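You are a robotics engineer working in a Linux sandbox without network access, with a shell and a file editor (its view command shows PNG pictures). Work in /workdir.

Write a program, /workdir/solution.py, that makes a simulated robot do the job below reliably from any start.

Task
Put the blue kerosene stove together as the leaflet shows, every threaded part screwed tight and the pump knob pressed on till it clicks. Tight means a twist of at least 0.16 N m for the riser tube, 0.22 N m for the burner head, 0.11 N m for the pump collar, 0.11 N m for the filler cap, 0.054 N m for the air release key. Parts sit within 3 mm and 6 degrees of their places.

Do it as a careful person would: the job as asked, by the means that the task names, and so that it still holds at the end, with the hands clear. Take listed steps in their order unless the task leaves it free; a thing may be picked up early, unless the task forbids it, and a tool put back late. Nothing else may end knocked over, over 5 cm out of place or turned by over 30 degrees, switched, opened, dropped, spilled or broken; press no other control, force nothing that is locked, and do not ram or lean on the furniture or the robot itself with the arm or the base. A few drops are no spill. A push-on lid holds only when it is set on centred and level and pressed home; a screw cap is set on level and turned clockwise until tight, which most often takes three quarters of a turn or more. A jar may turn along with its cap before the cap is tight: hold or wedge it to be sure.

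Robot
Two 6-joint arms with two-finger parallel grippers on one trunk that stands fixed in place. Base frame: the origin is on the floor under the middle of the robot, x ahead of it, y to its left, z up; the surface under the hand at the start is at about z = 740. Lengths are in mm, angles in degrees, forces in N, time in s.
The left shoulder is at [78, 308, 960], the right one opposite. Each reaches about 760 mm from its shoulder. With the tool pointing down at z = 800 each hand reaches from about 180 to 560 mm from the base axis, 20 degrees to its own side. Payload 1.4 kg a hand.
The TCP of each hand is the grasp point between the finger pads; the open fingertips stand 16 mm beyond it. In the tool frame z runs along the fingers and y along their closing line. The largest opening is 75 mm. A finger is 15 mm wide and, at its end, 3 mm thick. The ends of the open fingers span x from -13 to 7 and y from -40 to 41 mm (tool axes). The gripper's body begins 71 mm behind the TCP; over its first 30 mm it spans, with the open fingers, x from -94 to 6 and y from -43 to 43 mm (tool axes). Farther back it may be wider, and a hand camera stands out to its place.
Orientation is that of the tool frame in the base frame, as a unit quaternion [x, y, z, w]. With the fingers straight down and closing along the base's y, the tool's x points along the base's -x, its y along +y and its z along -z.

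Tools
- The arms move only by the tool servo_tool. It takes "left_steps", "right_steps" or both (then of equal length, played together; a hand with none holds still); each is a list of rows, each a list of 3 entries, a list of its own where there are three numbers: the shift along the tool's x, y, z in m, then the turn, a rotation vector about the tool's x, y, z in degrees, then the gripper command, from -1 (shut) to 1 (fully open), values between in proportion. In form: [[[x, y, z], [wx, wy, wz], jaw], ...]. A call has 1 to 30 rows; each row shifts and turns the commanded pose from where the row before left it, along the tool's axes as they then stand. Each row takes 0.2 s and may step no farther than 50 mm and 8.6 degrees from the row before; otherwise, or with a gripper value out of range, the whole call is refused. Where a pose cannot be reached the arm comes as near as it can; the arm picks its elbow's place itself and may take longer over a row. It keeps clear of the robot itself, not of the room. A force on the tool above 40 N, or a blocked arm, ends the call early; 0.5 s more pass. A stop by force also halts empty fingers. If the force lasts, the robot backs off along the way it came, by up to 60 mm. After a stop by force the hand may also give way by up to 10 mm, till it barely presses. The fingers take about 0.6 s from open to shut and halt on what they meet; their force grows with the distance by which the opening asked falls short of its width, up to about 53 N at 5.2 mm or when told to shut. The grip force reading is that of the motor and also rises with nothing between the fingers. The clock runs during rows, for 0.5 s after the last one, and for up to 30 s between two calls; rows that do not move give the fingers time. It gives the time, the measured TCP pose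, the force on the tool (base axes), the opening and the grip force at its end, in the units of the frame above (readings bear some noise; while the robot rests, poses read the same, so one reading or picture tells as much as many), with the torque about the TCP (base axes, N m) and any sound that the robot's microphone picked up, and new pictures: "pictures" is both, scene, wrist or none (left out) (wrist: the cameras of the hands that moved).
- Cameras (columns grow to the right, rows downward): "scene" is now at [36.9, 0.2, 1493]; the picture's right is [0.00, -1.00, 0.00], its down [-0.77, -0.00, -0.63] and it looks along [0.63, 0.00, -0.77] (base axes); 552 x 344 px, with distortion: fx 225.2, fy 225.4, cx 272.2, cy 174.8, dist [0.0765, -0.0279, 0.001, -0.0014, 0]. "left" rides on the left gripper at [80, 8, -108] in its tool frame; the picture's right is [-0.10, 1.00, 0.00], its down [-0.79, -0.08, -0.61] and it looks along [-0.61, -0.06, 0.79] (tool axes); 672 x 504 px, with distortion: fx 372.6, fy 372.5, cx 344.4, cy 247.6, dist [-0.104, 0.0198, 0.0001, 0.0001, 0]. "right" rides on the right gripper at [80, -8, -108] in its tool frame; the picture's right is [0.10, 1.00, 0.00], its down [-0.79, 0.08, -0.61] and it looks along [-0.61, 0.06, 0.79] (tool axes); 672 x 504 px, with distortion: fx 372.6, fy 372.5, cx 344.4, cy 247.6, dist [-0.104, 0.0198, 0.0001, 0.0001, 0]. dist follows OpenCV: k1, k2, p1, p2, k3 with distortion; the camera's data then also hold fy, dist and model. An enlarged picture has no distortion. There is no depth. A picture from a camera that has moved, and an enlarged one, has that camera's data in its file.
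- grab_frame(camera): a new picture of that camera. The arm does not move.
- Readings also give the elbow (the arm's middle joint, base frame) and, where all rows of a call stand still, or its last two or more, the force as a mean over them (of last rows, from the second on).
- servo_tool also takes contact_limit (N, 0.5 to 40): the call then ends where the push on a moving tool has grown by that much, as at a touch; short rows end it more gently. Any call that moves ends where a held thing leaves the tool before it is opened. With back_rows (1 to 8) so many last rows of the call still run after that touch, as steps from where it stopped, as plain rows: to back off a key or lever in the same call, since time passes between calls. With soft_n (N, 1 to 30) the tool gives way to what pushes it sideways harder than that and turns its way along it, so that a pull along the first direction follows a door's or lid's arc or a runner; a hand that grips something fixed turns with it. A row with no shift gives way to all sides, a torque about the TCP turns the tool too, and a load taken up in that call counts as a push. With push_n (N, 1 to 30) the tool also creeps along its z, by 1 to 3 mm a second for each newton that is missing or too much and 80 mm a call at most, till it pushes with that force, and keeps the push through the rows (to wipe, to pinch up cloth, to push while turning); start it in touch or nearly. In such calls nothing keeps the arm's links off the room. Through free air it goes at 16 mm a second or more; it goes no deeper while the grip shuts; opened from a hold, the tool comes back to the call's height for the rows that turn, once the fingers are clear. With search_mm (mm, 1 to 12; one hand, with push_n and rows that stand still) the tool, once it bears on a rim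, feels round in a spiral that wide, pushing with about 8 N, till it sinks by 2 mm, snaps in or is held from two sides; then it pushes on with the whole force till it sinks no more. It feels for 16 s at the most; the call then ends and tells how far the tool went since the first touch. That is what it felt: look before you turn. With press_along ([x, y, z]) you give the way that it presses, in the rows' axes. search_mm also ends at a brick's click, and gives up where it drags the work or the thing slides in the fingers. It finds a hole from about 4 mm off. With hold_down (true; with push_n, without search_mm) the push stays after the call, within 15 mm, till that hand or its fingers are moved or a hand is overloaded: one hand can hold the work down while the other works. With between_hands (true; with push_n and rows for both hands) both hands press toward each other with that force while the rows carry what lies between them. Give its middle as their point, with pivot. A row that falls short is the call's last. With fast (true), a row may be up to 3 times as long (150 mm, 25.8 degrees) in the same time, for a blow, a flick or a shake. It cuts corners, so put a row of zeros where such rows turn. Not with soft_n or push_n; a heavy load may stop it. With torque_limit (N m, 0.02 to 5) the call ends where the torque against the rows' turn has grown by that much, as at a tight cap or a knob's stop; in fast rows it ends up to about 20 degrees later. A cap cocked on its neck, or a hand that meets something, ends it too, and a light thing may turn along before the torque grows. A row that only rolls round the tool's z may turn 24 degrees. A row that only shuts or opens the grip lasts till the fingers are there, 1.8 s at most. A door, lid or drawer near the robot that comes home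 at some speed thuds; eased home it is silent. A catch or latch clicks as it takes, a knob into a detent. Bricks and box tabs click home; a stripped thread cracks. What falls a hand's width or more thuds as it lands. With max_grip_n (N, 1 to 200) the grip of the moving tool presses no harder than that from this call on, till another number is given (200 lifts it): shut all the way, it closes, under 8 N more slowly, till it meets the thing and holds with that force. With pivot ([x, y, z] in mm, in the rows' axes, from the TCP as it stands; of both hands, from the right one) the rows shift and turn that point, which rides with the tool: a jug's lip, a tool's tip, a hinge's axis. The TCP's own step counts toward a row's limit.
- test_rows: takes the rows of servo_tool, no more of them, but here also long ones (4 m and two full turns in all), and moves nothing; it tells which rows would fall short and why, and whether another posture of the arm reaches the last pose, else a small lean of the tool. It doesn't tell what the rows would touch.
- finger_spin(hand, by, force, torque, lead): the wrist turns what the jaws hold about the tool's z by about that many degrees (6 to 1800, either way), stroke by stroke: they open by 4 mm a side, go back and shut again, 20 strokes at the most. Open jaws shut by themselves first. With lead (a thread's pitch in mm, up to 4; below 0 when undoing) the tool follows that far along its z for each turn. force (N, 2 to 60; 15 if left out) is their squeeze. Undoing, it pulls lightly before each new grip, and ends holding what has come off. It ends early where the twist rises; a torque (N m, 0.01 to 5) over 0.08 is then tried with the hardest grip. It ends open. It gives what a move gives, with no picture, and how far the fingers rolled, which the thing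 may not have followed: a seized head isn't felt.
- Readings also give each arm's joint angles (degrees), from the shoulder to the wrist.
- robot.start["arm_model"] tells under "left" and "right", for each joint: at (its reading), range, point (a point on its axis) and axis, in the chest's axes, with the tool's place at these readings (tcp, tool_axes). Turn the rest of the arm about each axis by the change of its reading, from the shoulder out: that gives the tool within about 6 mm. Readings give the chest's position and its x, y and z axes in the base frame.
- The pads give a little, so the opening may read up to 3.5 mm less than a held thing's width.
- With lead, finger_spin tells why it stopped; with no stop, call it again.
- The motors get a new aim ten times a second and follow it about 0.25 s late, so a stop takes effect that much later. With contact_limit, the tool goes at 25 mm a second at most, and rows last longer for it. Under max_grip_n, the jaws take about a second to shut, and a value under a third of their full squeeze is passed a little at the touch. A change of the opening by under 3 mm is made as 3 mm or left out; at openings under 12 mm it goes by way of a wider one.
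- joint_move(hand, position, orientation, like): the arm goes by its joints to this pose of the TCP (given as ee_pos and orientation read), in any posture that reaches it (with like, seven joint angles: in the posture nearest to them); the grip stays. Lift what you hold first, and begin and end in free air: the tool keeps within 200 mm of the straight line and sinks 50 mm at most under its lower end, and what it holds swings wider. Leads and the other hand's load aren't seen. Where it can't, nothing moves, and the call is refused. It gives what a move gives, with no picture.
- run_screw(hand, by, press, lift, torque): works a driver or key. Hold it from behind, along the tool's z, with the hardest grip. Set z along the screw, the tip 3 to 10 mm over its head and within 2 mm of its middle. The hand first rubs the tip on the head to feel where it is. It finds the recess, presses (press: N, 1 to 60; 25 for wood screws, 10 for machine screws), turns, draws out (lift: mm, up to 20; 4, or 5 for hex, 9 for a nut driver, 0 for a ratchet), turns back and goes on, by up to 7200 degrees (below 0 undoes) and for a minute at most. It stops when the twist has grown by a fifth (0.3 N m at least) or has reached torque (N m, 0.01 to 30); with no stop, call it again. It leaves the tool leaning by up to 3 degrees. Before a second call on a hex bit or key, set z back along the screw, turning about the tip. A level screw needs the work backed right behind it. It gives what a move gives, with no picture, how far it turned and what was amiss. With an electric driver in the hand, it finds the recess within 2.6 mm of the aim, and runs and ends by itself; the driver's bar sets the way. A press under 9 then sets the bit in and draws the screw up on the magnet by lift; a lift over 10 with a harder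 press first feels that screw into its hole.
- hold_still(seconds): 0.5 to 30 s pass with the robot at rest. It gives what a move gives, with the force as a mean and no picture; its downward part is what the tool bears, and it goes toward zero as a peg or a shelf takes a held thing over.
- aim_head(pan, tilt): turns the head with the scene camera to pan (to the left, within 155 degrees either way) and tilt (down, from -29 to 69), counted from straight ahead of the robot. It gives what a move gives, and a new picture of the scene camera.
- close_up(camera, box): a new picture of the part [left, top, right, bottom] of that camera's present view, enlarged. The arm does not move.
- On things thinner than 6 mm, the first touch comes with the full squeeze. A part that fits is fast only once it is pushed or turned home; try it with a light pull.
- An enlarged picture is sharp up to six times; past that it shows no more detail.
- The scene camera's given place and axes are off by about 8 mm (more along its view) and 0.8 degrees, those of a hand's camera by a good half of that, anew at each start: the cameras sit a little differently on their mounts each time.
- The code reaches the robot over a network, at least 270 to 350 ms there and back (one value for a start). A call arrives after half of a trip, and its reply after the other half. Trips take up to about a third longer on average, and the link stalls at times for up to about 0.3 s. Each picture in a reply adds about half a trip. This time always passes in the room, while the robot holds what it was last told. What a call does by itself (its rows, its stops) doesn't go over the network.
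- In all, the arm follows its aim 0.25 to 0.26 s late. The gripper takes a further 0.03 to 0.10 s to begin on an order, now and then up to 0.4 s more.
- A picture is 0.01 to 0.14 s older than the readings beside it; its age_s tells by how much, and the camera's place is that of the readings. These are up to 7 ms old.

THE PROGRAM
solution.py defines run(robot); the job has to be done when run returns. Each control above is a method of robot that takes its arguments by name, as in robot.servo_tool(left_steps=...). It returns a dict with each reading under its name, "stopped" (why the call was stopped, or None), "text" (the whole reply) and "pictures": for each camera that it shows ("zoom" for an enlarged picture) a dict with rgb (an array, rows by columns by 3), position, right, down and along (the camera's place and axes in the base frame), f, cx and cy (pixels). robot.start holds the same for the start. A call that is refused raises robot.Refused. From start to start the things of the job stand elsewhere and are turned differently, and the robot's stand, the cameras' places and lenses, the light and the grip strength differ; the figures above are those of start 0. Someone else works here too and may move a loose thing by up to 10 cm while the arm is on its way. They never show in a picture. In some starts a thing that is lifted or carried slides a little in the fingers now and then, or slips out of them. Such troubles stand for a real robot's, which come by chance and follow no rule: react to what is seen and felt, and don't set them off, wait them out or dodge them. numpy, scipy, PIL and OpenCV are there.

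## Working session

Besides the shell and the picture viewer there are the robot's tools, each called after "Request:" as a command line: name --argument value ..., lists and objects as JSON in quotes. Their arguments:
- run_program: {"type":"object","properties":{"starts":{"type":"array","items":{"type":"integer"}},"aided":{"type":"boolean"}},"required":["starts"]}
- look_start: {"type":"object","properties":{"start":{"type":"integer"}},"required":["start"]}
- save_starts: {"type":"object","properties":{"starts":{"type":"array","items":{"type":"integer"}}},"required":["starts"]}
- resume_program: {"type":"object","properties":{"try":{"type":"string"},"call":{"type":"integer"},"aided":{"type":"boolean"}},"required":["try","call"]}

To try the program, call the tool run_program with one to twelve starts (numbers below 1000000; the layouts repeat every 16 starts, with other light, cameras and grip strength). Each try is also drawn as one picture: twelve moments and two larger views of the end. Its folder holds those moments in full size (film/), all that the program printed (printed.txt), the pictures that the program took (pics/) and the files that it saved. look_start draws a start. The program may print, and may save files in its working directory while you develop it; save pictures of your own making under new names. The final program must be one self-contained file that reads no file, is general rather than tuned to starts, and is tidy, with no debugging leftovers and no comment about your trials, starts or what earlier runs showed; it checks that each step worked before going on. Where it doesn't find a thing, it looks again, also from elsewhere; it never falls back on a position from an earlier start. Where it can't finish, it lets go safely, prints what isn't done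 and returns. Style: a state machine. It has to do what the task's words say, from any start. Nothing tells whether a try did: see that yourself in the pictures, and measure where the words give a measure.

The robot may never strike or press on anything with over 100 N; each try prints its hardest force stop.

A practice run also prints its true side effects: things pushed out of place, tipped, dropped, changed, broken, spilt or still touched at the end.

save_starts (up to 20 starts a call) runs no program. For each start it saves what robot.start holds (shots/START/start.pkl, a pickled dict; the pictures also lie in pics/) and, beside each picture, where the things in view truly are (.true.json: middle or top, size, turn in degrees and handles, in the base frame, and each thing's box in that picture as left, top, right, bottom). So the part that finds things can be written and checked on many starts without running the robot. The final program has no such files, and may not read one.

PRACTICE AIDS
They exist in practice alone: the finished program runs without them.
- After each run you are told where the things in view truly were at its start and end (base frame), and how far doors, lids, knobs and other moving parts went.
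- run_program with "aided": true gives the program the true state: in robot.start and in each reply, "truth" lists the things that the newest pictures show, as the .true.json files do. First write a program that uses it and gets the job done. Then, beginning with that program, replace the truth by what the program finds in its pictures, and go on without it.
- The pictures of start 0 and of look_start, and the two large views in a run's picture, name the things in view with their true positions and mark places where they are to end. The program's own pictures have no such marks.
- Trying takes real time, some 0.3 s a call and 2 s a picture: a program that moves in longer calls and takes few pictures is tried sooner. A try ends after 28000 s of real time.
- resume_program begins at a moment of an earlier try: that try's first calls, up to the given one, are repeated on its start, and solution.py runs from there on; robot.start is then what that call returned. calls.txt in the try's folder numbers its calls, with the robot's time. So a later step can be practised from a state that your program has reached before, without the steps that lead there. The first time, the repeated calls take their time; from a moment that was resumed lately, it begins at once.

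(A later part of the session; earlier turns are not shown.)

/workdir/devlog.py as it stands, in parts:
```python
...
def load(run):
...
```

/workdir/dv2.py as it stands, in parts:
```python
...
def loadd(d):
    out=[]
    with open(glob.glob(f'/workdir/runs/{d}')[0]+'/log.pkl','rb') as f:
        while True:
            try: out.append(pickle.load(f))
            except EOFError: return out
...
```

```bash
cd /workdir && for d in runs/029_start5* runs/034_start5* runs/038_start5*; do grep -H -B2 -A12 "slipped in the fingers" $d/dev.txt | grep -E "shut|slipped|recognise|measured|adopt" | cut -c6-190 | head -6; done 2>/dev/null | grep -v adopt | head -60
```

```text
029_start542/dev.txt-250s c113 p29 shut 31.8 [-1.5 1.1 -1.1] (T [-376.6 109.4] .00 24.0 -9.0 1)
029_start542/dev.txt-252s c114 p29 REPLY servo_tool {'stopped': 'stopped in row 5 (left hand): the held thing left the tool; the commanded pose is now the measured one', 'stopped in row
029_start542/dev.txt:253s c115 p29 SETBACK Trouble('the filler cap has slipped in the fingers')
029_start542/dev.txt-265s c124 p32 recognise filler cap 0 ((0 0 .96 .77 44) (101 -6 .80 .23 -23) (154 -36 .96 .40 0) (154 150 .91 .25 -22)) (T [-376.1 99.4] .00 24.0 -6.0 0)
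029_start546/dev.txt-945s c442 p80 shut 22.6 [-1.4 .16 -.12] (T [-359.4 324.6] .00 20.0 -3.0 0)
029_start546/dev.txt-948s c443 p80 REPLY servo_tool {'stopped': 'stopped in row 7 (left hand): the held thing left the tool; the commanded pose is now the measured one', 'stopped in row
029_start546/dev.txt:949s c444 p80 SETBACK Trouble('the pot ring has slipped in the fingers')
029_start546/dev.txt-960s c453 p83 recognise pot ring 0 ((0 -3 .96 .67 119)) (T [-354.9 295.7] .00 20.0 -4.0 0)
034_start542/dev.txt-63s c32 p17 shut 24.4 [1.2 -.88 .97] (T [282.7 -195.3] .00 57.0 27.0 0)
034_start542/dev.txt-66s c33 p17 REPLY servo_tool {'stopped': 'stopped in row 8 (right hand): the held thing left the tool; the commanded pose is now the measured one', 'stopped in row 
034_start542/dev.txt:66s c34 p17 SETBACK Trouble('the riser tube has slipped in the fingers')
034_start542/dev.txt-78s c43 p20 recognise riser tube 90 ((90 -147 .95 .55 50)) (T [296.8 -253.1] -6.0 32.0 34.0 90)
038_start550/dev.txt-758s c348 p57 REPLY servo_tool {'stopped': 'stopped in row 4 (left hand): the held thing left the tool; the commanded pose is now the measured one', 'stopped in row
038_start550/dev.txt:759s c349 p57 SETBACK Trouble('the leg has slipped in the fingers')
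038_start550/dev.txt-787s c358 p60 recognise leg 90 ((90 -168 .89 .56 17) (90 12 .90 .56 17) (90 13 .80 .47 9) (90 -168 .80 .45 6)) (T [-239.1 108.8] -17.0 40.0 -77.0 83)
038_start552/dev.txt-1196s c563 p103 shut 31.0 [-.43 .53 -.65] (T [356.3 170.0] .00 15.0 26.0 0)
038_start552/dev.txt-1199s c564 p103 REPLY servo_tool {'stopped': 'stopped in row 7 (right hand): the held thing left the tool; the commanded pose is now the measured one', 'stopped in 
038_start552/dev.txt:1200s c565 p103 SETBACK Trouble('the pump collar has slipped in the fingers')
038_start552/dev.txt-1211s c574 p106 recognise pump collar 0 ((0 0 .99 .69 52) (180 0 .99 .44 10)) (T [347.3 168.2] .00 15.0 24.0 0)
038_start562/dev.txt-951s c443 p83 shut 32.0 [.31 -.69 -2.8] (T [127.7 139.0] .00 24.0 -80.0 0)
038_start562/dev.txt-954s c444 p83 REPLY servo_tool {'stopped': 'stopped in row 8 (right hand): the held thing left the tool; the commanded pose is now the measured one', 'stopped in ro
038_start562/dev.txt:955s c445 p83 SETBACK Trouble('the filler cap has slipped in the fingers')
038_start562/dev.txt-968s c454 p86 recognise filler cap 0 ((0 0 .96 .74 63) (101 18 .88 .22 -43) (154 -9 .95 .35 -12) (154 168 .91 .24 -39)) (T [137.9 149.8] .00 24.0 -88.0 0)
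038_start565/dev.txt-448s c199 p43 shut 48.1 [-1.1 -1.3 -1.6] (T [87.9 189.4] .00 46.0 -2.0 179)
038_start565/dev.txt-454s c201 p43 REPLY servo_tool {'stopped': 'stopped in row 13 (right hand): the held thing left the tool; the commanded pose is now the measured one', 'stopped in r
038_start565/dev.txt:455s c202 p43 SETBACK Trouble('the burner head has slipped in the fingers')
038_start565/dev.txt-472s c211 p45 recognise burner head 165 ((0 0 .78 .17 -82) (64 165 .89 .18 -87) (165 39 .97 .44 12) (165 -132 .91 .29 -34)) (T [400.0 158.5] .00 46.0 -83.0 180)
038_start568/dev.txt-697s c306 p54 shut 39.4 [2.2 .20 .15] (T [280.9 206.3] .00 28.0 -13.0 0)
038_start568/dev.txt-700s c307 p54 REPLY servo_tool {'stopped': 'stopped in row 6 (right hand): the held thing left the tool; the commanded pose is now the measured one', 'stopped in ro
038_start568/dev.txt:701s c308 p54 SETBACK Trouble('the outer burner cap has slipped in the fingers')
038_start568/dev.txt-714s c317 p57 recognise outer burner cap 0 ((0 0 .99 .49 20) (90 -21 .81 .13 -89) (180 0 .99 .30 -34) (90 165 .83 .14 -59)) (T [280.9 206.3] .00 28.0 -16.0 0)
```

```bash
cd /workdir && sed -n 385,415p runs/038_start562/dev.txt | cut -c1-220; echo; sed -n 517,580p runs/038_start564/dev.txt | grep -v "sight\|adopt" | cut -c1-220
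```

```text
862s c403 p79 recognise leg 90 ((90 92 .87 .77 37) (90 93 .92 .75 50) (90 -87 .77 .62 31) (90 -88 .89 .76 43)) (T [-124.3 137.4] .00 8.0 -89.0 90)
862s c403 p79 STATE resume
862s c403 p79 STATE fetch
862s c403 p79 ===== leg 118MB
876s c406 p80 adopt ((leg 90 .92 10))
876s c406 p80 sight leg 6.0 [.73 7.9 1.2 .11 -.02 -1.1] .97 132
876s c406 p80 before right leg 36 -45.7 [-1.2 -1.9 .00 .00 .00 -.06]
882s c409 p80 place_at ([-.62 5.4 -3.5] [-.51 .43 -1.0])
885s c411 p80 shut 36.4 [-1.1 .33 -5.4] (T [-125.3 140.4] .00 8.0 -88.0 90)
887s c412 p80 tight route -2
898s c415 p80 lowered [3.0 .98 3.2]
904s c418 p80 stood [-4.9 -3.5 -.68 .09 -.75 -.16] (T [267.2 108.5] .00 144.0 88.0 25)
906s c419 p80 STATE insert
906s c419 p80 tip 6.0 0 [-.69 -.72 .00] [58.9 34.2 71.6 59.4 -15.6 59.3] (0 0)
906s c419 p80 tight route -14
910s c422 p82 in hand [-5.6 -8.6 1.3 2.8 -1.6 -2.8] .27 .18 379
910s c422 p82 in hand [-58.5 2.3 17.6 -.87 -26.0 .00] .82 .64 363
910s c422 p82 in hand [-.56 -9.3 -8.5 2.2 -.63 -4.0] .29 .17 395
910s c422 p82 in hand [-1.7 -9.0 -3.0 2.8 -.91 -2.3] .26 .17 384
910s c422 p82 in hand [-1.2 -7.3 16.6 2.8 -.71 -.07] .33 .20 385
910s c422 p82 in hand [3.4 -8.5 9.0 1.7 -1.1 -2.9] .26 .17 395
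910s c422 p82 in hand [-8.4 -8.3 -.22 2.0 -1.2 -5.2] .26 .18 378
910s c422 p82 sight tank 5 [.20 -1.0 1.6 -.10 .32 .18] .95 421
910s c422 p82 measured [51.7 23.6 55.7] 30.0 36.4 (T [-80.5 12.6] 63.0 204.0 -179.0 29)
910s c422 p82 try 0
915s c423 p82 REPLY servo_tool {'stopped': 'stopped in row 12 (right hand): the force on the tool passed its limit at 40 N (the readings are from after the stop); the commanded pose is now the measured one', 'stopped in 
916s c424 p82 SETBACK Trouble('the leg does not get over its seat')
916s c424 p82 STATE recover
918s c425 p82 STATE insert
918s c425 p82 SETBACK Trouble('the seat of the leg is out of reach')
918s c425 p82 STATE recover

1091s c551 p147 recognise pump plunger 93 ((0 0 .87 .15 -24) (93 -35 .90 .64 16)) (T [-51.1 151.9] -6.0 17.0 -35.0 93)
1091s c551 p147 STATE resume
1091s c551 p147 STATE fetch
1091s c551 p147 ===== pump plunger 162MB
1091s c551 p147 tight route 0
1100s c553 p148 align pump plunger 1.2
1100s c553 p148 before left pump plunger 0 6.3 [1.4 -.71 .00 .00 .00 .27]
1107s c557 p148 place_at ([1.7 -2.0 -1.4] [2.6 -1.5 2.1] [.82 -.22 .93])
1110s c559 p148 shut 13.9 [-3.5 .95 -1.5] (T [-51.1 152.9] -6.0 17.0 -36.0 93)
1119s c562 p148 lowered [-1.2 .95 .31]
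1123s c564 p148 put pump plunger 93 [273.8 436.0 740.0] (T [-384.2 -50.8] -6.0 17.0 120.0 93)
1123s c564 p148 STATE resume
1123s c564 p148 STATE examine
1127s c567 p150 align pump plunger 2.4
1127s c567 p150 recognise pump plunger 93 ((0 0 .61 .18 -33) (93 119 .80 .61 27)) (T [-384.2 -50.8] -6.0 17.0 120.0 93)
1127s c567 p150 STATE resume
1127s c567 p150 STATE fetch
1127s c567 p150 ===== pump plunger 162MB
1135s c569 p151 align pump plunger -95.0
1135s c569 p151 before left pump plunger -24 -54.3 [-60.2 -139.5 .00 -.00 .00 158.5]
1135s c569 p151 STATE resume
1135s c569 p151 STATE fetch
1135s c569 p151 ===== pump plunger 162MB
1147s c571 p152 align pump plunger -172.9
1147s c571 p152 before left pump plunger -24 42.0 [39.6 128.4 .00 -.00 -.00 -144.1]
1147s c571 p152 STATE resume
1147s c571 p152 STATE fetch
1147s c571 p152 ===== pump plunger 162MB
1158s c573 p153 align pump plunger -.77
1158s c573 p153 before left pump plunger -24 -62.5 [22.9 16.0 .00 -.00 -.00 -14.7]
1158s c573 p153 STATE resume
1158s c573 p153 STATE fetch
1158s c573 p153 ===== pump plunger 162MB
1166s c575 p154 align pump plunger -.74
1166s c575 p154 before left pump plunger -24 -54.1 [-1.4 -.61 .00 -.00 -.00 .38]
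1170s c577 p154 place_at ([-.16 -1.3 -.48])
1173s c579 p154 shut 4.8 [-2.6 -3.6 -6.8] (T [-387.4 -44.9] -6.0 17.0 121.0 93)
1182s c582 p154 lowered [-2.3 -.16 .03]
1188s c585 p154 stood [-13.7 -3.8 -3.0 .39 -2.1 -.74] (T [-435.8 -5.6] 2.0 86.0 73.0 45)
1190s c586 p154 STATE insert
1190s c586 p154 tip 8 0 [-.57 .82 .00] [-57.0 26.9 80.6 30.5 -.42 2.0] (-45 30)
1196s c589 p156 in hand [-1.4 -4.0 -1.4 .99 .16 -3.3] .13 .41 79
1196s c589 p156 in hand [-1.5 -4.2 -.64 1.3 1.5 -2.8] .15 .41 79
1196s c589 p156 in hand [.56 -4.2 -7.2 1.4 .09 -4.3] .16 .42 79
1196s c589 p156 in hand [-1.0 -3.9 -3.3 .98 .02 -3.3] .14 .40 79
1196s c589 p156 in hand [1.7 -4.9 5.8 1.2 .33 -3.8] .17 .44 76
1196s c589 p156 in hand [6.6 -3.8 -.33 .95 .54 -3.2] .14 .38 79
1196s c589 p156 in hand [-4.2 -.52 .72 -.24 .13 1.2] .22 .22 77
1196s c589 p156 SETBACK Trouble('the pump plunger does not show in the fingers')
1196s c589 p156 STATE recover
1196s c589 p156 STATE insert
1196s c589 p156 tip 8 0 [-.57 .82 .00] [-57.0 26.9 80.6 30.5 -.42 2.0] (-45 30)
1199s c592 p158 in hand [-3.6 -4.4 -1.6 1.1 -.10 -3.7] .15 .40 79
```

```bash
cd /workdir && F='sight |STATE resume|place_at|  wrist|  shove| trim'; echo 563; sed -n '/DROP/,+28p' runs/038_start563/dev.txt | head -40 | grep -vE "$F" | cut -c1-200; echo 565; sed -n '/DROP burner/,+50p' runs/038_start565/dev.txt | grep -vE "$F" | head -42 | cut -c1-200
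```

```text
563
390s c169 p38 DROP burner head .82 [327.2 29.9 894.5]
394s c171 p38 SETBACK Trouble('let drop')
394s c171 p38 STATE recover
400s c175 p38 STATE search
408s c178 p39 adopt ((r head 165 .77 None))
415s c184 p44 adopt ((r head 64 .59 None))
420s c189 p49 adopt ((r head 64 .59 None))
425s c194 p54 adopt ((r head 64 .68 None))
431s c196 p55 adopt ((r head 64 .55 None))
434s c198 p56 adopt ((r head 0 0 None))
438s c200 p57 adopt ((r head 64 .16 None))
441s c202 p58 adopt ((r head 64 .61 None))
445s c204 p59 adopt ((r head 64 .52 None))
448s c206 p60 adopt ((r head 0 -.29 None))
457s c209 p61 adopt ((r head 64 .55 None))
461s c211 p62 adopt ((r head 64 .55 None))
464s c213 p63 adopt ((r head 64 .63 83))
464s c213 p63 STATE examine
472s c216 p64 adopt ((r head 64 .53 None) (er cap 0 .89 1) (collar 0 .88 6))
472s c216 p64 SETBACK Trouble('the burner head is not where it seemed to be')
472s c216 p64 STATE recover
476s c218 p64 STATE search
478s c220 p65 adopt ((r head 64 .61 None))
484s c226 p70 adopt ((r head 64 .58 None))
490s c231 p75 adopt ((r head 64 .58 None))
495s c236 p80 adopt ((r head 64 .67 None))
1057s c550 p254 DROP leg .23 [471.4 288.8 822.8]
1060s c552 p254 SETBACK Trouble('let drop')
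1060s c552 p254 STATE recover
1066s c556 p254 STATE search
1068s c558 p255 adopt ((leg 90 .95 97))
1068s c558 p255 STATE examine
1076s c560 p256 adopt ((leg 90 .95 4))
1076s c561 p257 recognise leg 90 ((90 -17 .81 .49 14) (90 -17 .95 .58 29) (90 163 .78 .52 18) (90 163 .79 .48 13)) (T [-135.2 147.9] .00 8.0 160.0 90)
565
422s c183 p39 DROP burner head .69 [417.3 -71.2 873.5]
424s c184 p39 REPLY servo_tool {'heard': 'thud'}
426s c185 p39 SETBACK Trouble('let drop')
426s c185 p39 STATE recover
432s c189 p39 STATE search
434s c191 p40 adopt ((r head 165 .92 98))
434s c191 p40 STATE examine
438s c193 p41 adopt ((r head 165 .90 4) (er cap 0 .95 2) (er cap 0 .98 10) (er cap 0 .97 9))
438s c194 p42 recognise burner head 165 ((0 0 .84 .22 -49) (64 -159 .89 .24 -44) (165 -9 .96 .37 -7) (165 174 .92 .32 -18)) (T [89.9 188.4] .00 46.0 -4.0 180)
438s c194 p42 STATE fetch
438s c194 p42 ===== burner head 137MB
441s c196 p43 adopt ((r head 165 .90 2) (er cap 0 .98 0))
441s c196 p43 before right burner head 20 40.1 [1.7 -.35 .00 -.00 .00 -.77]
448s c199 p43 shut 48.1 [-1.1 -1.3 -1.6] (T [87.9 189.4] .00 46.0 -2.0 179)
454s c201 p43 REPLY servo_tool {'stopped': 'stopped in row 13 (right hand): the held thing left the tool; the commanded pose is now the measured one', 'stopped in row 13 (right hand)': 'the held thing
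455s c202 p43 SETBACK Trouble('the burner head has slipped in the fingers')
455s c202 p43 STATE recover
463s c205 p43 lowered [-5.8 1.4 28.8]
467s c207 p43 put burner head 165 [493.8 -358.6 740.0] (T [400.0 158.5] .00 46.0 -83.0 180)
468s c208 p43 STATE examine
472s c210 p44 adopt ((r head 165 .91 9) (er cap 0 .97 7) (er cap 0 .96 6))
472s c211 p45 recognise burner head 165 ((0 0 .78 .17 -82) (64 165 .89 .18 -87) (165 39 .97 .44 12) (165 -132 .91 .29 -34)) (T [400.0 158.5] .00 46.0 -83.0 180)
472s c211 p45 STATE fetch
472s c211 p45 ===== burner head 141MB
476s c213 p46 adopt ((r head 165 .94 2) (se key 0 .94 13) (er cap 0 .95 2))
476s c213 p46 before right burner head 0 -40.3 [-1.8 -2.0 .00 .00 .00 2.6]
482s c216 p46 shut 49.2 [-.88 .15 -1.2] (T [401.1 160.5] .00 46.0 -83.0 180)
491s c219 p46 lowered [-3.2 .22 .47]
495s c221 p46 put burner head 165 [481.5 -359.8 740.0] -
495s c221 p46 STATE examine
499s c223 p47 adopt ((r head 165 .91 0) (er cap 0 .99 0) (er cap 0 .95 2))
499s c224 p48 recognise burner head 165 ((0 0 .79 .17 -83) (64 165 .89 .18 -84) (165 9 .96 .43 8) (165 -174 .91 .30 -30)) -
499s c224 p48 STATE fetch
499s c224 p48 ===== burner head 141MB
503s c226 p49 adopt ((r head 165 .94 0) (se key 0 .94 1) (er cap 0 .97 2))
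503s c226 p49 before right burner head 0 -19.4 [-1.0 -1.2 .00 .00 .00 -5.0]
510s c230 p49 shut 48.3 [.11 -.22 -1.1] (T [408.7 150.2] .00 46.0 142.0 180)
519s c233 p49 lowered [-1.3 1.5 -.03]
```

```bash
cd /workdir && F='sight |STATE resume|place_at|  wrist|  shove| trim|in hand'; echo 566; sed -n '/DROP inner/,+25p' runs/038_start566/dev.txt | grep -vE "$F" | cut -c1-200; sed -n '/DROP pump/,+75p' runs/038_start566/dev.txt | grep -vE "$F|STATE|adopt" | cut -c1-200 | head -30; echo 567; grep -E "DROP|recognise" runs/038_start567/dev.txt | cut -c1-220
```

```text
566
653s c283 p47 DROP inner burner cap .79 [395.5 -51.5 910.8]
655s c284 p47 REPLY servo_tool {'heard': 'thud'}
657s c285 p47 SETBACK Trouble('let drop')
657s c285 p47 STATE recover
662s c289 p47 STATE search
664s c291 p48 adopt ((er cap 90 .89 27))
664s c291 p48 STATE examine
669s c293 p49 adopt ((er cap 0 .97 4) (er cap 90 .85 2))
669s c294 p50 recognise inner burner cap 0 ((0 0 .89 .29 -13) (90 102 .88 .21 -18) (180 0 .88 .29 -18) (90 -87 .67 .25 -26)) (T [90.7 96.3] -4.0 26.0 -11.0 90)
669s c294 p50 STATE fetch
669s c294 p50 ===== inner burner cap 141MB
673s c296 p51 adopt ((er cap 0 .95 2) (er cap 0 .84 2))
673s c296 p51 before right inner burner cap 0 45.3 [1.6 .84 .00 .00 .00 .00]
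681s c301 p51 shut 20.9 [-.92 -.55 -.40] (T [88.7 96.3] -4.0 26.0 -16.0 90)
684s c302 p51 STATE insert
684s c302 p51 tip 6 0 [-.61 -.79 .00] [51.6 42.0 67.3 62.5 .93 5.4] (-120 90)
687s c305 p53 measured [-3.1 2.0 26.4] 8.8 20.9 (T [2.0 -6.7] 137.0 169.0 43.0 84)
2325s c1135 p156 DROP pump plunger .59 [383.7 43.0 948.5]
2326s c1136 p156 REPLY servo_tool {'heard': 'thud'}
2328s c1137 p156 SETBACK Trouble('let drop')
2361s c1150 p163 align pump plunger 92.2
2361s c1150 p163 recognise pump plunger 93 ((0 0 .74 .14 -20) (93 140 .86 .52 2)) (T [-1.4 153.5] -7.0 18.0 2.0 93)
2361s c1150 p163 ===== pump plunger 158MB
2376s c1153 p164 align pump plunger -2.2
2376s c1153 p164 SETBACK Trouble('the pump plunger is not where it was')
2402s c1161 p167 align pump plunger 59.6
2402s c1161 p167 recognise pump plunger 93 ((0 0 .89 .45 7) (93 2 .92 .70 26)) (T [-1.4 153.5] -7.0 18.0 2.0 93)
2402s c1161 p167 ===== pump plunger 158MB
2452s c1178 p176 align pump plunger 173.0
2452s c1178 p176 recognise pump plunger 93 ((93 19 .87 .71 6)) (T [-34.4 154.7] -8.0 19.0 174.0 93)
2452s c1178 p176 ===== pump plunger 158MB
2460s c1179 p176 SETBACK Trouble('the pump plunger is out of reach')
2462s c1181 p176 ===== pump plunger 158MB
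2462s c1181 p176 SETBACK Trouble('the pump plunger is out of reach')
2466s c1183 p176 ===== pump plunger 158MB
2466s c1183 p176 SETBACK Trouble('the pump plunger is out of reach')
2470s c1185 p176 ===== pump plunger 158MB
2470s c1185 p176 SETBACK Trouble('the pump plunger is out of reach')
2474s c1187 p176 ===== pump plunger 158MB
2474s c1187 p176 SETBACK Trouble('the pump plunger is out of reach')
2477s c1189 p176 ===== pump plunger 158MB
2477s c1189 p176 SETBACK Trouble('the pump plunger is out of reach')
2480s c1191 p176 ===== pump plunger 158MB
567
661s c295 p50 DROP outer burner cap .77 [429.7 -78.5 871.9]
882s c418 p88 DROP leg .44 [417.1 238.6 903.9]
942s c435 p96 recognise leg 90 ((90 -1 .85 .61 16) (90 179 .85 .61 16) (90 178 .63 .42 2) (90 -2 .68 .44 4)) (T [-189.7 32.0] -26.0 68.0 -103.0 67)
1483s c665 p118 DROP pump knob .69 [433.3 -219.1 926.5]
1508s c682 p126 recognise pump knob 90 ((0 0 .66 .26 -24) (45 -96 .73 .30 -18) (90 30 .72 .46 10) (180 0 .57 .35 -10) (45 93 .69 .48 16) (90 -147 .71 .45 8)) (T [146.3 399.7] -8.0 32.0 -43.0 49)
1531s c693 p130 recognise pump knob 180 ((0 0 .85 .47 12) (45 -93 .87 .30 -20) (90 6 .86 .34 -10) (180 0 .86 .55 29) (45 93 .86 .28 -23) (90 -174 .83 .31 -16)) (T [141.5 356.8] .00 22.0 54.0 180)
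1563s c707 p133 recognise pump knob 90 ((0 0 .83 .32 -15) (45 51 .90 .45 8) (90 45 .90 .52 22) (180 0 .73 .32 -13) (45 -138 .84 .32 -14) (90 -144 .84 .42 3)) (T [151.2 164.6] -7.0 32.0 47.0 95)
1594s c723 p136 recognise pump knob 45 ((0 0 .82 .25 -26) (45 39 .89 .54 26) (90 30 .88 .44 7) (180 0 .79 .29 -17) (45 -150 .83 .33 -13) (90 -159 .80 .32 -15)) (T [200.2 165.7] -8.0 32.0 62.0 49)
```

```bash
cd /workdir && for f in $(grep -l "stood" runs/03*_start*/dev.txt runs/02[3-9]_start*/dev.txt); do echo $f; grep -B7 "stood" $f | grep -E "before|shut|lowered|stood" | cut -c1-140; done; grep -n "LEG = \|PLUNGER = " -A9 src/c_models.py | cut -c1-170 | head -50; sed -n '/def bear/,/^    def [a-z]*(self.*$/p' src/e_arm.py | head -30
```

```text
runs/038_start550/dev.txt
1047s c481 p98 before left leg 12 -92.6 [.57 9.4 .00 .00 -.00 -.19]
1054s c485 p98 shut 36.2 [-.86 1.3 -7.2] (T [-280.3 161.3] .00 8.0 -99.0 90)
1063s c488 p98 lowered [3.4 3.4 4.0]
1070s c491 p98 stood [-8.2 -1.1 4.0 -.11 -1.7 -.35] (T [-431.9 118.5] .00 154.0 -52.0 6)
runs/038_start562/dev.txt
876s c406 p80 before right leg 36 -45.7 [-1.2 -1.9 .00 .00 .00 -.06]
885s c411 p80 shut 36.4 [-1.1 .33 -5.4] (T [-125.3 140.4] .00 8.0 -88.0 90)
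898s c415 p80 lowered [3.0 .98 3.2]
904s c418 p80 stood [-4.9 -3.5 -.68 .09 -.75 -.16] (T [267.2 108.5] .00 144.0 88.0 25)
runs/038_start563/dev.txt
1145s c598 p267 before left leg 48 .61 [3.7 -2.6 .00 .00 .00 -.18]
1155s c603 p267 shut 36.0 [-2.4 .42 -6.4] (T [-135.2 148.9] .00 8.0 160.0 90)
1164s c606 p267 lowered [5.1 2.8 -2.3]
1170s c609 p267 stood [1.5 -1.2 -2.9 .46 -.17 -.09] (T [-194.1 17.8] 14.0 152.0 -132.0 30)
runs/038_start564/dev.txt
1166s c575 p154 before left pump plunger -24 -54.1 [-1.4 -.61 .00 -.00 -.00 .38]
1173s c579 p154 shut 4.8 [-2.6 -3.6 -6.8] (T [-387.4 -44.9] -6.0 17.0 121.0 93)
1182s c582 p154 lowered [-2.3 -.16 .03]
1188s c585 p154 stood [-13.7 -3.8 -3.0 .39 -2.1 -.74] (T [-435.8 -5.6] 2.0 86.0 73.0 45)
runs/038_start568/dev.txt
1188s c571 p99 before left leg 12 110.1 [-.89 .47 .00 -.00 -.00 .26]
1196s c575 p99 shut 36.2 [-.30 -1.9 -3.0] (T [-506.6 -46.0] .00 8.0 123.0 90)
1204s c578 p99 lowered [-.27 -1.4 -2.7]
1211s c581 p99 stood [-9.0 2.3 .64 -.10 -1.3 .30] (T [-510.8 58.1] .00 154.0 110.0 8)
runs/038_start569/dev.txt
1288s c614 p118 before left pump plunger 24 89.8 [-2.7 -4.4 .00 -.00 .00 .23]
1297s c619 p118 shut 4.3 [-.16 1.3 -5.5] (T [-97.7 174.9] -8.0 20.0 77.0 94)
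1307s c622 p118 lowered [-2.4 -1.5 -5.0]
1314s c625 p118 stood [-13.2 -1.0 7.5 .54 -3.8 -.26] (T [-193.5 11.1] 72.0 93.0 -97.0 90)
runs/038_start570/dev.txt
888s c417 p83 before left leg 0 -58.6 [1.3 .13 .00 .00 .00 -.15]
896s c422 p83 shut 36.3 [-1.5 -.93 -6.6] (T [-467.6 -23.0] .00 8.0 -61.0 90)
906s c425 p83 lowered [-2.3 2.4 -2.9]
914s c428 p83 stood [3.9 -.38 -2.3 .43 .65 .19] (T [-108.0 151.4] 2.0 144.0 -151.0 26)
995s c473 p95 before left leg -12 -50.5 [3.1 .88 .00 .00 -.00 .00]
1001s c476 p95 shut 36.6 [-.02 2.2 .46] (T [-53.9 56.5] 10.0 18.0 -144.0 90)
1009s c479 p95 lowered [-1.8 9.3 -3.6]
1014s c483 p95 stood [132.3 -9.5 -114.3 1.2 79.3 -.27] (T [-171.9 -16.5] -1.0 154.0 -151.0 7)
1042s c498 p98 before left leg 0 -2.9 [-1.9 -.16 .00 .00 .00 .12]
1050s c503 p98 shut 36.3 [.94 -2.0 -2.8] (T [-178.1 -77.2] .00 8.0 164.0 90)
1060s c506 p98 lowered [-.99 -.95 -.38]
1068s c509 p98 stood [.59 -2.0 2.7 .10 .40 -.17] (T [-452.9 124.4] 18.0 149.0 149.0 35)
runs/023_start410/dev.txt
199s c98 p30 before left pump plunger 24 17.4 [6.0 -2.2 .00 -.00 -.00 .59]
213s c107 p30 shut 4.7 [-3.3 -3.1 -7.6] (T [-185.2 16.3] -7.0 19.0 -33.0 93)
231s c114 p30 stood [-5.0 -1.6 .16 .39 -.89 -.49] (T [-404.2 -36.3] -1.0 101.0 -177.0 6)
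584s c287 p58 before left leg 0 -74.4 [-3.1 2.9 .00 .00 .00 -.41]
595s c294 p58 shut 36.1 [-2.1 -2.1 -5.6] (T [-554.5 .60] .00 8.0 -43.0 90)
612s c300 p58 stood [2.4 .63 2.1 -.06 .33 .18] (T [-517.0 123.8] -1.0 154.0 -88.0 3)
runs/025_start517/dev.txt
900s c415 p84 before left leg 12 -103.7 [1.1 1.2 .00 .00 -.00 .19]
908s c419 p84 shut 36.4 [-3.5 -.71 -6.0] (T [-437.4 60.6] .00 8.0 -68.0 90)
924s c425 p84 stood [-11.1 -2.8 4.3 .36 -1.8 .13] (T [-525.8 114.5] .00 154.0 100.0 5)
130:LEG = Kind('leg', [
131-    block((-4.9, 4.9), (-3.8, 3.8), (0, 154.5), BLACK), block((-31.6, -4.9), (-3.8, 3.8), (135, 144), BLACK)],
132-    6, 154.5, holds(135 * UP, 7.6, (0, 180)) + holds((-13.35, 0, 139.5), 36.5, (90, 270)), 360,
133-    [(0, 0, z, 6) for z in range(0, 150, 14)] + [(0, 0, 154.5, 6)] + [(x, 0, 144, 5.5) for x in (-10, -19, -28)],
134-    falls=[90, -90])
135-RING = Kind('pot ring', [Lathe([(43.1, 0), (70, 0), (70, 3.5), (43.1, 3.5), (43.1, 0)], BLACK)]
136-            + [block((45.4, 68), (-3.5, 3.5), (3.5, 19.6), BLACK, flat_pose((0, 0, 0), a)) for a in range(0, 360, 90)],
137-            70, 20, [hold for a in range(0, 360, 90) for hold in holds(56.7 * toward(a) + 16 * UP, 22.6, (a - 90, a + 90))],
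138-            90, [(*56 * toward(a)[:2], 4 if a % 90 else 20, 14) for a in range(0, 360, 10)])
139-FILLER_CAP = Kind('filler cap', [
--
146:PLUNGER = Kind('pump plunger', [
147-    Lathe([(0, 0.5), (7.65, 0.5), (7.65, 14.7), (0, 14.7)], DARK_WOOD),
148-    Lathe([(2.5, 14.7), (2.5, 100), (0, 100)], MIRROR, rims=[1])], 7.65, 100, holds(86 * UP, 5.4),
149-    posts=[(0, 0, 0, 7.65), (0, 0, 14.7, 7.65)] + [(0, 0, z, 3) for z in range(20, 101, 10)], falls=[93])
150-COLLAR = Kind('pump collar', [
151-    Lathe(bored(11.3, 11) + [(16, 0), (16, 14.5), (15.6, 15), (0, 15)], BRASS, rims=[1, 2, 3, 4]),
152-    hole(3.65, (0, 0, 15)), hole(3.65, (0, 0, 10.9))], 16, 15, holds(11.5 * UP, 32), falls=[90, 180])
153-KNOB = Kind('pump knob', [
154-    Lathe([(0, 0), (5.1, 0), (12.9, 7.7), (12.9, 20), (11.3, 22), (0, 22)], RED, rims=[1, 2, 3, 4]),
155-    hole(2.8, (0, 0, -0.1))], 12.9, 22, holds(14 * UP, 25.8), falls=[45, 90, 180])
--
166:RACK_PLUNGER = pose((75, 0, 10))
167-TANK = Kind('tank', tank_shapes(), 165, 122, period=360, middle=(70, 0, 40), posts=[
168-    (0, 0, 9.4, 94), (82, 0, 9.4, 80), (*DRUM[:2], 9.4, 66.3), (*DRUM[:2], 104, 61.7), (*NECK, 10.3), (*BARREL, 11),
169-    (0, 0, 30.7, 13.6), (0, 0, 39, 4)] + [(*socket[:3, 3], 10) for socket in SOCKETS]
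170-    + [(x, 0, 24.6, 6) for x in range(20, 105, 10)])
171-LOOSE_KINDS = (HEAD, CUP, RISER, FILLER_CAP, COLLAR, KEY, INNER_CAP, OUTER_CAP, KNOB, RING)
172-LONG_KINDS = (LEG, PLUNGER)
173-
174-
175-def loaded_rack(legs):
    def bear(self, path, force, point):
        """Go along a path while a point of the tool bears on something with force."""
        orders = [order + self.load_for(joints, force, point) for order, joints in zip(self.orders(path), path)]
        self.send(self.rows(orders))

    def point_wrist(self, joints):
        """Move the shoulder, then bring the wrist up to its angles from below; the other joints rest."""
        rest = self.joints + self.sag
        move = (joints - self.joints) * SHOULDER_ONLY
        ahead, lead = (joints - self.joints) * WRIST_ONLY, self.friction * WRIST_ONLY
        lifted = rest + move + np.sign(move) * self.friction
        back = np.minimum(ahead, 0) - 0.5 * WRIST_ONLY - lead
        orders = [lifted + self.way * lead] * bool(move.any())
        orders += [lifted + wrist for wrist in (back, back, ahead + lead - 0.3 * WRIST_ONLY, ahead + lead, ahead + lead)]
        if self.send(self.rows(orders + [rest + move + ahead + 0.4 * lead])):
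            self.learn_sag(0.8 * np.clip(joints - self.joints, -0.6, 0.6) * WRIST_ONLY)
            self.way = 0.4 * WRIST_ONLY

    def land(self, joints, force, point):
```

```bash
cd /workdir && sed -n 60,193p src/e_arm.py
```

```text
            orders.append(joints + self.sag + self.way * self.friction + pace)
            at, before = np.where(moving, joints, at), joints
        return orders

    def rows(self, orders, jaw=None, counts=None, fast=False):
        rows = []
        self.jaw = self.jaw if jaw is None else jaw
        orders = np.clip(orders, LOWEST - 3.5, HIGHEST + 3.5)
        for order, count in zip(orders, self.row_counts(orders, fast) if counts is None else counts):
            for part in np.linspace(self.order, order, count + 1)[1:]:
                aim = tool_at(self.base, part)
                step = twist_between(np.eye(4), inverse(self.aim) @ aim)
                rows.append([(step[:3] / 1000).tolist(), step[3:].tolist(), float(np.clip(self.jaw / 37.5 - 1, -1, 1))])
                self.aim = aim
            self.order = order
        return rows

    def row_counts(self, orders, fast=False):
        aims = [self.aim] + [tool_at(self.base, order) for order in orders]
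        steps = [twist_between(*pair) / (3 if fast else 1) for pair in zip(aims, aims[1:])]
        return [int(max(norm(step[:3]) / 45, norm(step[3:]) / 8)) + 1 for step in steps]

    def send(self, rows, **options):
        return play_rows({self: rows}, **options)

    def jump(self, joints):
        """Go to joints by the robot's own planning, which also sets the commanded pose anew."""
        tool = tool_at(self.base, joints)
        self.read(self.robot.joint_move(hand=self.side, position=tool[:3, 3].tolist(),
                                        orientation=Rotation.from_matrix(tool[:3, :3]).as_quat().tolist(),
                                        like=list(self.reply[self.side + '_joint angles'])))
        self.order, self.aim, self.way, self.adrift = joints, tool, np.zeros(6), False

    def anchor(self):
        """Get the commanded pose in hand again, after the robot has changed it by itself."""
        try:
            self.jump(np.clip(self.joints + self.sag, LOWEST - 3.5, HIGHEST + 3.5))
        except self.robot.Refused as refusal:
            DEV.say('anchor refused', str(refusal)[:150])  # dev
            self.adrift = True

    def halt(self):
        self.order, self.aim, self.way = self.joints, tool_at(self.base, self.joints), np.zeros(6)

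    def learn_sag(self, change):
        self.sag = np.clip(self.sag + change, -MOST_SAG, MOST_SAG)

    def follow(self, path, jaw=None, fast=False):
        """Go along a path through free air, and learn from where the joints come to rest."""
        start = self.joints
        before = ([start] + path)[-2]
        easing = [0.25 * before + 0.75 * path[-1]] if abs(path[-1] - before).max() > 1.5 else []
        orders = self.orders(path[:-1] + easing + path[-1:])
        if self.send(self.rows(orders + orders[-1:] * (3 if fast else 1), jaw, fast=fast), fast=fast):
            miss = np.clip(path[-1] - self.joints, -1.5, 1.5) * (abs(self.joints - start) > 0.5)
            self.learn_sag(0.4 * miss)
            self.friction = np.clip(self.friction + 0.3 * miss * self.way, 0.4 * USUAL_FRICTION, 1.6 * USUAL_FRICTION)

    def press(self, path, force):
        """Go along a path on which the tool may meet something, and end pressing down with force."""
        orders = self.orders(path + path[-1:])
        shares = ramp(np.arange(len(orders)), len(orders) - 3, len(orders) - 1)
        load = self.load_for(path[-1], -force * UP)
        self.send(self.rows([order + share * load for order, share in zip(orders, shares)]))

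    def bear(self, path, force, point):
        """Go along a path while a point of the tool bears on something with force."""
        orders = [order + self.load_for(joints, force, point) for order, joints in zip(self.orders(path), path)]
        self.send(self.rows(orders))

    def point_wrist(self, joints):
        """Move the shoulder, then bring the wrist up to its angles from below; the other joints rest."""
        rest = self.joints + self.sag
        move = (joints - self.joints) * SHOULDER_ONLY
        ahead, lead = (joints - self.joints) * WRIST_ONLY, self.friction * WRIST_ONLY
        lifted = rest + move + np.sign(move) * self.friction
        back = np.minimum(ahead, 0) - 0.5 * WRIST_ONLY - lead
        orders = [lifted + self.way * lead] * bool(move.any())
        orders += [lifted + wrist for wrist in (back, back, ahead + lead - 0.3 * WRIST_ONLY, ahead + lead, ahead + lead)]
        if self.send(self.rows(orders + [rest + move + ahead + 0.4 * lead])):
            self.learn_sag(0.8 * np.clip(joints - self.joints, -0.6, 0.6) * WRIST_ONLY)
            self.way = 0.4 * WRIST_ONLY

    def land(self, joints, force, point):
        """Lower the shoulder alone to its angle, and on till a point of the tool bears on something with force."""
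        start = self.order + (self.joints + self.sag + 0.8 * self.friction - self.order) * SHOULDER_ONLY
        end = self.order + (joints + self.sag + self.friction - self.order) * SHOULDER_ONLY
        load = self.load_for(joints, -force * UP, point)
        self.send(self.rows([start, (start + end) / 2, end, end + 0.4 * load]))
        self.way[1] = 1
        for _ in range(4):
            before = self.joints[1]
            self.send(self.rows([self.order + 0.6 * load * SHOULDER_ONLY] * 2))
            DEV.say('  land', (self.joints[1] - before) / (0.6 * load[1]), (self.joints - joints)[1])  # dev
            if self.joints[1] - before < 0.25 * load[1] and self.joints[1] > joints[1] - 0.35:
                break

    def urge(self, rest, forces, point):
        """From the motor orders rest, push a point of the tool sideways with each of the forces in turn."""
        loads = [self.load_for(self.joints, force, point) for force in forces]
        self.send(self.rows([rest + load + np.tanh(load / 0.3) * self.friction * WRIST_ONLY for load in loads]))

    def creep(self, joints):
        """Make up for the little by which the joints have missed."""
        miss, lead = joints - self.joints, self.order - self.joints - self.sag
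        onward = np.sign(miss) * lead > 0.6 * self.friction
        order = np.where(onward, self.order + miss, joints + self.sag + 0.9 * np.sign(miss) * self.friction)
        order = np.where(abs(miss) > 0.1, order, self.order)
        self.way = np.where(abs(miss) > 0.1, np.sign(miss), self.way)
        self.send(self.rows([order, order]))


def play_rows(rows_of, **options):
    """Play the rows of one arm or of both together; False if a stop has ended them."""
    robot, count = next(iter(rows_of)).robot, max(len(rows) for rows in rows_of.values())
    for first in range(0, count, 30):
        steps = {arm.side + '_steps': rows[first:first + 30] for arm, rows in rows_of.items()}
        try:
            reply = robot.servo_tool(**steps, **options)
        except robot.Refused:
            for arm in rows_of:
                arm.halt()
                arm.anchor()
            raise
        cut_short = reply['stopped'] or next((key for key in reply if 'out of reach' in key), None)
        for arm in rows_of:
            arm.read(reply)
            if cut_short:
                arm.halt()
            if cut_short or arm.adrift and first + 30 >= count:
                arm.anchor()
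        if cut_short:
            return False
    return True
```

```bash
cd /workdir && cat rg.py | head -20; for d in runs/029_start* runs/034_start* runs/038_start*; do echo -n "${d#runs/} "; grep "SITS pot ring" $d/dev.txt | tail -1 | cut -d' ' -f7- | cut -c1-150; [ -z "$(grep 'SITS pot ring' $d/dev.txt)" ] && echo; done; sed -n '/def truth/,/^    def [a-z]*(self.*$/p' devtap.py
```

```text
import re,glob,sys
import numpy as np
def nums(s): return [float(x) for x in re.findall(r'-?\d*\.?\d+',s)]
for f in sorted(glob.glob(f'runs/{sys.argv[1]}/dev.txt')):
    st=f.split('start')[1][:3]; on=False; tr=None; inh=None
    for l in open(f):
        m=re.match(r'(\d+)s c\d+ p\d+ +(.*)',l)
        if not m: continue
        s=m[2]
        if s.startswith('====='): on='pot ring' in s
        if not on: continue
        if s.startswith('before'): b=s.split()[4:6]
        if s.startswith('shut'): w=nums(s)[0]
        if s.startswith('tip'): J=nums(s)[5:11]
        if s.startswith('in hand'): inh=nums(s)
        if s.startswith('measured'): M=nums(s); errs=[]
        if s.startswith('trim'): tr=nums(s)[1:]; errs.append((tr[5]+tr[1], tr[6]-tr[0]))
        if s.startswith('SITS pot') and tr:
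            n=nums(s)
            print(st,m[1].rjust(4),'pitch',b[0].rjust(2),'J0,5 %4.0f %4.0f'%(J[0],J[5]),'w',w,'inh',np.round(inh[:6],1),'M err %.1f %.1f'%(M[5]+M[1],M[6]-M[0]),'trim err',np.round(np.mean(errs,0),1) if errs else '','last (tank) %.1f %.1f'%(-tr[1],tr[0]),'T',tr[5:7],'chk',n[1:3],'T',n[9:11]); tr=None
029_start527 6 [-.48 -.52 -1.9 -.16 -.61 4.8] .92 1990 (T [.12 -.24] 152.0 172.0 9.0 0)
029_start533 6 [-1.4 -.84 -1.7 -.13 -.59 .68] .99 1745 (T [-1.1 -2.0] 152.0 172.0 -89.0 0)
029_start539 6 [-.81 .66 -1.5 -.14 -.71 .61] .97 1713 (T [-.73 .41] 152.0 172.0 -89.0 0)
029_start541 6 [-1.2 .37 -2.2 -.32 -.35 -.14] .98 1854 (T [-.76 .62] 152.0 172.0 -91.0 0)
029_start542 6 [-.72 -.65 -2.2 .08 -.71 -.05] .98 1957 (T [.13 -1.4] 152.0 172.0 .00 0)
029_start543 6 [-.63 .23 -2.1 -.00 -.61 -.09] .98 1987 (T [.12 -.24] 152.0 172.0 -1.0 0)
029_start544 6 [-1.2 1.4 -1.6 -.30 -.20 .74] .98 1824 (T [-1.7 .78] 152.0 172.0 -90.0 0)
029_start545 6 [-1.4 1.1 -2.0 -.18 -.72 .12] .94 1752 (T [-1.7 1.7] 152.0 172.0 -90.0 0)
029_start546 6 [-1.2 -.73 -2.3 -.39 -.27 .21] .97 1848 (T [-.69 -1.2] 152.0 172.0 -90.0 0)
029_start547 6 [.05 -1.1 -2.2 -.11 -.45 .60] .97 1805 (T [.18 -.44] 152.0 172.0 -91.0 0)
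029_start548 6 [-1.3 .38 -1.7 -.52 -.34 .58] .97 1908 (T [-1.7 .00] 152.0 172.0 -91.0 0)
029_start549 6 [.09 .33 -2.2 -.07 -.63 .13] .98 2072 (T [.28 -.81] 152.0 172.0 -90.0 0)
034_start542 6 [-.28 .86 -2.2 -.03 -.58 .20] .98 1924 (T [.19 .75] 152.0 172.0 1.0 0)
034_start550 
034_start551 6 [-1.0 -2.1 -1.9 -.29 -.39 .07] .99 1904 (T [-.76 -2.8] 152.0 172.0 -180.0 0)
034_start552 
034_start553 6 [-.75 .27 -2.1 -.02 -.76 .13] .99 2023 (T [-.73 .41] 152.0 172.0 -1.0 0)
034_start554 6 [-.11 -.67 -2.4 .03 -.73 -.02] .97 2018 (T [.18 -.44] 152.0 172.0 -1.0 0)
034_start555 6 [-1.4 .66 -1.2 -.61 -.51 .96] .92 1920 (T [-.69 1.4] 152.0 172.0 -91.0 0)
034_start556 6 [.22 -1.2 -1.5 -.51 -.32 .13] .98 1861 (T [.26 -1.8] 152.0 172.0 -91.0 0)
034_start557 6 [-1.8 .59 -2.0 -.16 -.49 -.07] .97 1947 (T [-.76 .62] 152.0 172.0 -90.0 0)
034_start559 6 [.19 .42 -1.9 .04 -.56 .26] .99 1986 (T [.24 .56] 152.0 172.0 -1.0 0)
034_start560 6 [.28 -.45 -1.5 -.46 -.39 .23] .98 1878 (T [.29 .19] 152.0 172.0 -91.0 0)
034_start561 6 [-.38 .45 -1.8 -.29 -.51 .07] .98 1799 (T [.05 -1.2] 152.0 172.0 -89.0 0)
038_start550 6 [-.41 1.6 -1.5 -.40 -.28 .11] .98 1760 (T [-.73 .41] 152.0 172.0 -180.0 0)
038_start552 6 [-.62 -.68 -1.9 -.21 -.28 .13] .98 1953 (T [-.72 -.80] 152.0 172.0 -180.0 0)
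038_start561 6 [-.94 -1.3 -1.9 -.36 -.51 .43] .97 1763 (T [-1.0 -.96] 152.0 172.0 -90.0 0)
038_start562 
038_start563 6 [-.28 -.64 -1.9 -.43 -.59 .45] .93 2010 (T [-.81 -.38] 152.0 172.0 -90.0 0)
038_start564 6 [.05 -.88 -2.0 -.51 -.32 .16] .89 1819 (T [.31 -1.4] 152.0 172.0 -97.0 0)
038_start565 
038_start566 6 [-.21 -.88 -1.3 -.45 -.25 -.17] .99 1813 (T [-.76 -.59] 152.0 172.0 -90.0 0)
038_start567 
038_start568 6 [.40 2.1 -2.2 .19 -.52 .23] .98 1919 (T [.33 2.2] 152.0 172.0 -1.0 0)
038_start569 6 [-.73 -.27 -2.1 .02 -.63 .23] .99 1981 (T [-.76 -.59] 152.0 172.0 .00 0)
038_start570 
    def truth(s,name,near=None):
        "true (x, y, foot z, top z, yaw, tilt) in the true tank's frame"
        T={}
        for t in s.robot.last.get('truth',()): T.setdefault(t['name'],[]).append(t)
        s.tank=T.get('stove tank',[getattr(s,'tank',None)])[0]
        L=T.get({'leg':'stove leg','tank':'stove tank'}.get(name,name))
        if not L or not s.tank: return '-'
        a=np.radians(s.tank['yaw']); R=np.array([[np.cos(a),np.sin(a)],[-np.sin(a),np.cos(a)]])
        if name=='tank': return 'T',np.array(s.tank['centre'][:2])-68.3*R[0],s.tank['yaw'],s.tank['tilt']
        L=[('T',R@(np.array(t['centre'][:2])-s.tank['centre'][:2])+[68.3,0],t['foot_top_z'][0]-740,t['foot_top_z'][1]-740,(t['yaw']-s.tank['yaw']+180)%360-180,t['tilt']) for t in L]
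        return L if near is None else min(L,key=lambda t:np.linalg.norm(t[1]-near))
DEV=Dev()
```

```bash
cd /workdir && cat calls.py | head -20; python3 - <<'E'
import pickle
L=pickle.load(open('runs/038_start563/log.pkl','rb'))
print(type(L), len(L)); e=L[606] if isinstance(L,list) else None
print(type(e)); print([type(x) for x in e] if isinstance(e,(list,tuple)) else list(e)[:10])
E
```

```text
import sys; sys.path[:0]=['/workdir','/workdir/src','/tmp']
from dv2 import *
from devtap import fmt
run,t0,t1=sys.argv[1],float(sys.argv[2]),float(sys.argv[3]); side=sys.argv[4] if len(sys.argv)>4 else 'right'
for n,k,r in loadd(run):
    if 'time_s' in r and t0<=r['time_s']<=t1 and side+'_ee_pos' in r:
        sg=SIDES[side]; a=np.array(r[side+'_joint angles'])[[0,1,3,4,5,6]]-vec(0,0,0,0,90,0); a*=vec(-sg,1,1,1,sg,-sg)
        rows=k.get(side+'_steps',[])
        print(r['time_s'],n[:6],len(rows),'J',fmt(a.round()).replace('.0',''),'P',fmt(np.array(r[side+'_ee_pos'])),'F',fmt(np.array(r[side+'_wrist_force']).round()).replace('.0',''),'w',r[side+'_grip_width'],(r.get('stopped') or '')[:90],r.get('heard') or '', 'step',round(sum(norm(x[0]) for x in rows)*1000),round(sum(norm(x[1]) for x in rows)))
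<class 'tuple'> 3
<class 'NoneType'>Traceback (most recent call last):
  File "<stdin>", line 4, in <module>
TypeError: 'NoneType' object is not iterable
```

```bash
cd /workdir && cat > ringend.py <<'E'
import sys,glob; sys.path[:0]=['/workdir','/workdir/src','/tmp']
from dv2 import *
for d in sorted(glob.glob('runs/03[48]_start*')+glob.glob('runs/029_start*')):
    out=[]; tank=None
    for n,k,r in loadd(d[5:]):
        T={t['name']:t for t in r.get('truth',())}
        tank=T.get('stove tank')
        if 'pot ring' in T and tank and T['pot ring']['centre'][2]>895 and T['pot ring']['centre'][2]<903:
            a=np.radians(tank['yaw']); R=np.array([[np.cos(a),np.sin(a)],[-np.sin(a),np.cos(a)]])
            out.append((r['time_s'],*(R@(np.array(T['pot ring']['centre'][:2])-tank['centre'][:2])+[68.3,0])))
    if out:
        o=np.array(out); parts=np.array_split(o[3:],5)
        print(d[5:],' '.join('%4.1f,%4.1f |'%tuple(np.median(p[:,1:],0)) for p in parts if len(p)))
E
python3 ringend.py; python3 calls.py 038_start563 1160 1172 left; python3 - <<'E'
import sys; sys.path[:0]=['/workdir','/workdir/src','/tmp']
from dv2 import *
for run,t,side in (('038_start563',1170,'left'),('038_start562',904,'right'),('038_start564',1188,'left'),('038_start569',1314,'left'),('038_start550',1070,'left'),('038_start568',1211,'left'),('038_start570',914,'left'),('038_start570',1068,'left')):
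    print(run,[(r['time_s'],r[side+'_grip_width'],r[side+'_grip_force'],r[side+'_wrist_force'][2]) for n,k,r in loadd(run) if 'time_s' in r and t-8.5<r['time_s']<t+.6 and side+'_grip_force' in r])
E
```

```text
1162.0 servo_ 19 J [5 36 94 78 -24 -36] P [338.0 231.3 891.9] F [-6 -1 -1] w 36.0   step 370 112
1164.0 servo_ 6 J [5 38 97 74 -25 -37] P [332.9 231.1 870.1] F [1 1 4] w 36.0   step 39 3
1165.2 servo_ 2 J [5 38 97 74 -25 -37] P [331.9 230.1 869.8] F [-0 0 4] w 36.8   step 0 0
1168.3 servo_ 11 J [-10 9 117 52 2 -60] P [328.6 217.6 883.6] F [6 1 -0] w 36.8   step 59 44
1169.5 servo_ 2 J [-10 9 117 52 2 -60] P [330.9 218.6 882.9] F [6 0 -0] w 36.0   step 0 0
1171.3 servo_ 5 J [-10 8 113 56 2 -60] P [335.4 218.9 904.1] F [1 -1 -5] w 36.0   step 34 3
038_start563 [(1162.0, 36.0, 52.3, -1.1), (1164.0, 36.0, 51.6, 4.0), (1165.2, 36.8, 5.8, 4.2), (1168.3, 36.8, 5.3, -0.4), (1169.5, 36.0, 47.4, -0.5)]
038_start562 [(897.6, 36.4, 52.9, 5.7), (898.9, 36.7, 5.6, 4.2), (903.1, 36.7, 6.1, -2.1), (904.3, 36.4, 49.7, -1.9)]
038_start564 [(1180.2, 4.8, 53.3, 4.2), (1182.4, 4.8, 52.8, 7.7), (1183.7, 5.6, 6.4, 5.6), (1186.5, 5.7, 6.4, -0.6), (1187.7, 4.8, 52.9, 0.3)]
038_start569 [(1306.8, 4.4, 58.0, 3.6), (1308.0, 5.2, 6.2, 2.9), (1313.2, 5.1, 6.6, 6.5), (1314.4, 4.4, 57.4, 6.7)]
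038_start550 [(1062.9, 36.2, 50.9, 5.6), (1064.4, 36.9, 5.2, 3.9), (1068.7, 37.1, 5.9, 0.7), (1069.9, 36.4, 47.7, 1.2)]
038_start568 [(1204.2, 36.2, 57.8, 3.5), (1205.5, 37.0, 6.3, 2.4), (1210.0, 37.0, 6.6, 0.2), (1211.3, 36.2, 53.7, 1.1)]
038_start570 [(906.5, 36.3, 53.8, 2.6), (907.8, 36.8, 8.4, 1.4), (912.6, 36.8, 4.9, -3.8), (913.9, 36.3, 51.7, -4.3)]
038_start570 [(1060.5, 36.3, 55.2, 4.1), (1061.7, 36.8, 7.8, 3.3), (1066.8, 37.0, 5.3, -4.0), (1068.1, 36.6, 52.1, -2.5)]Traceback (most recent call last):
  File "/workdir/ringend.py", line 10, in <module>
    out.append((r['time_s'],*(R@(np.array(T['pot ring']['centre'][:2])-tank['centre'][:2])+[68.3,0])))
                ~^^^^^^^^^^
KeyError: 'time_s'
```

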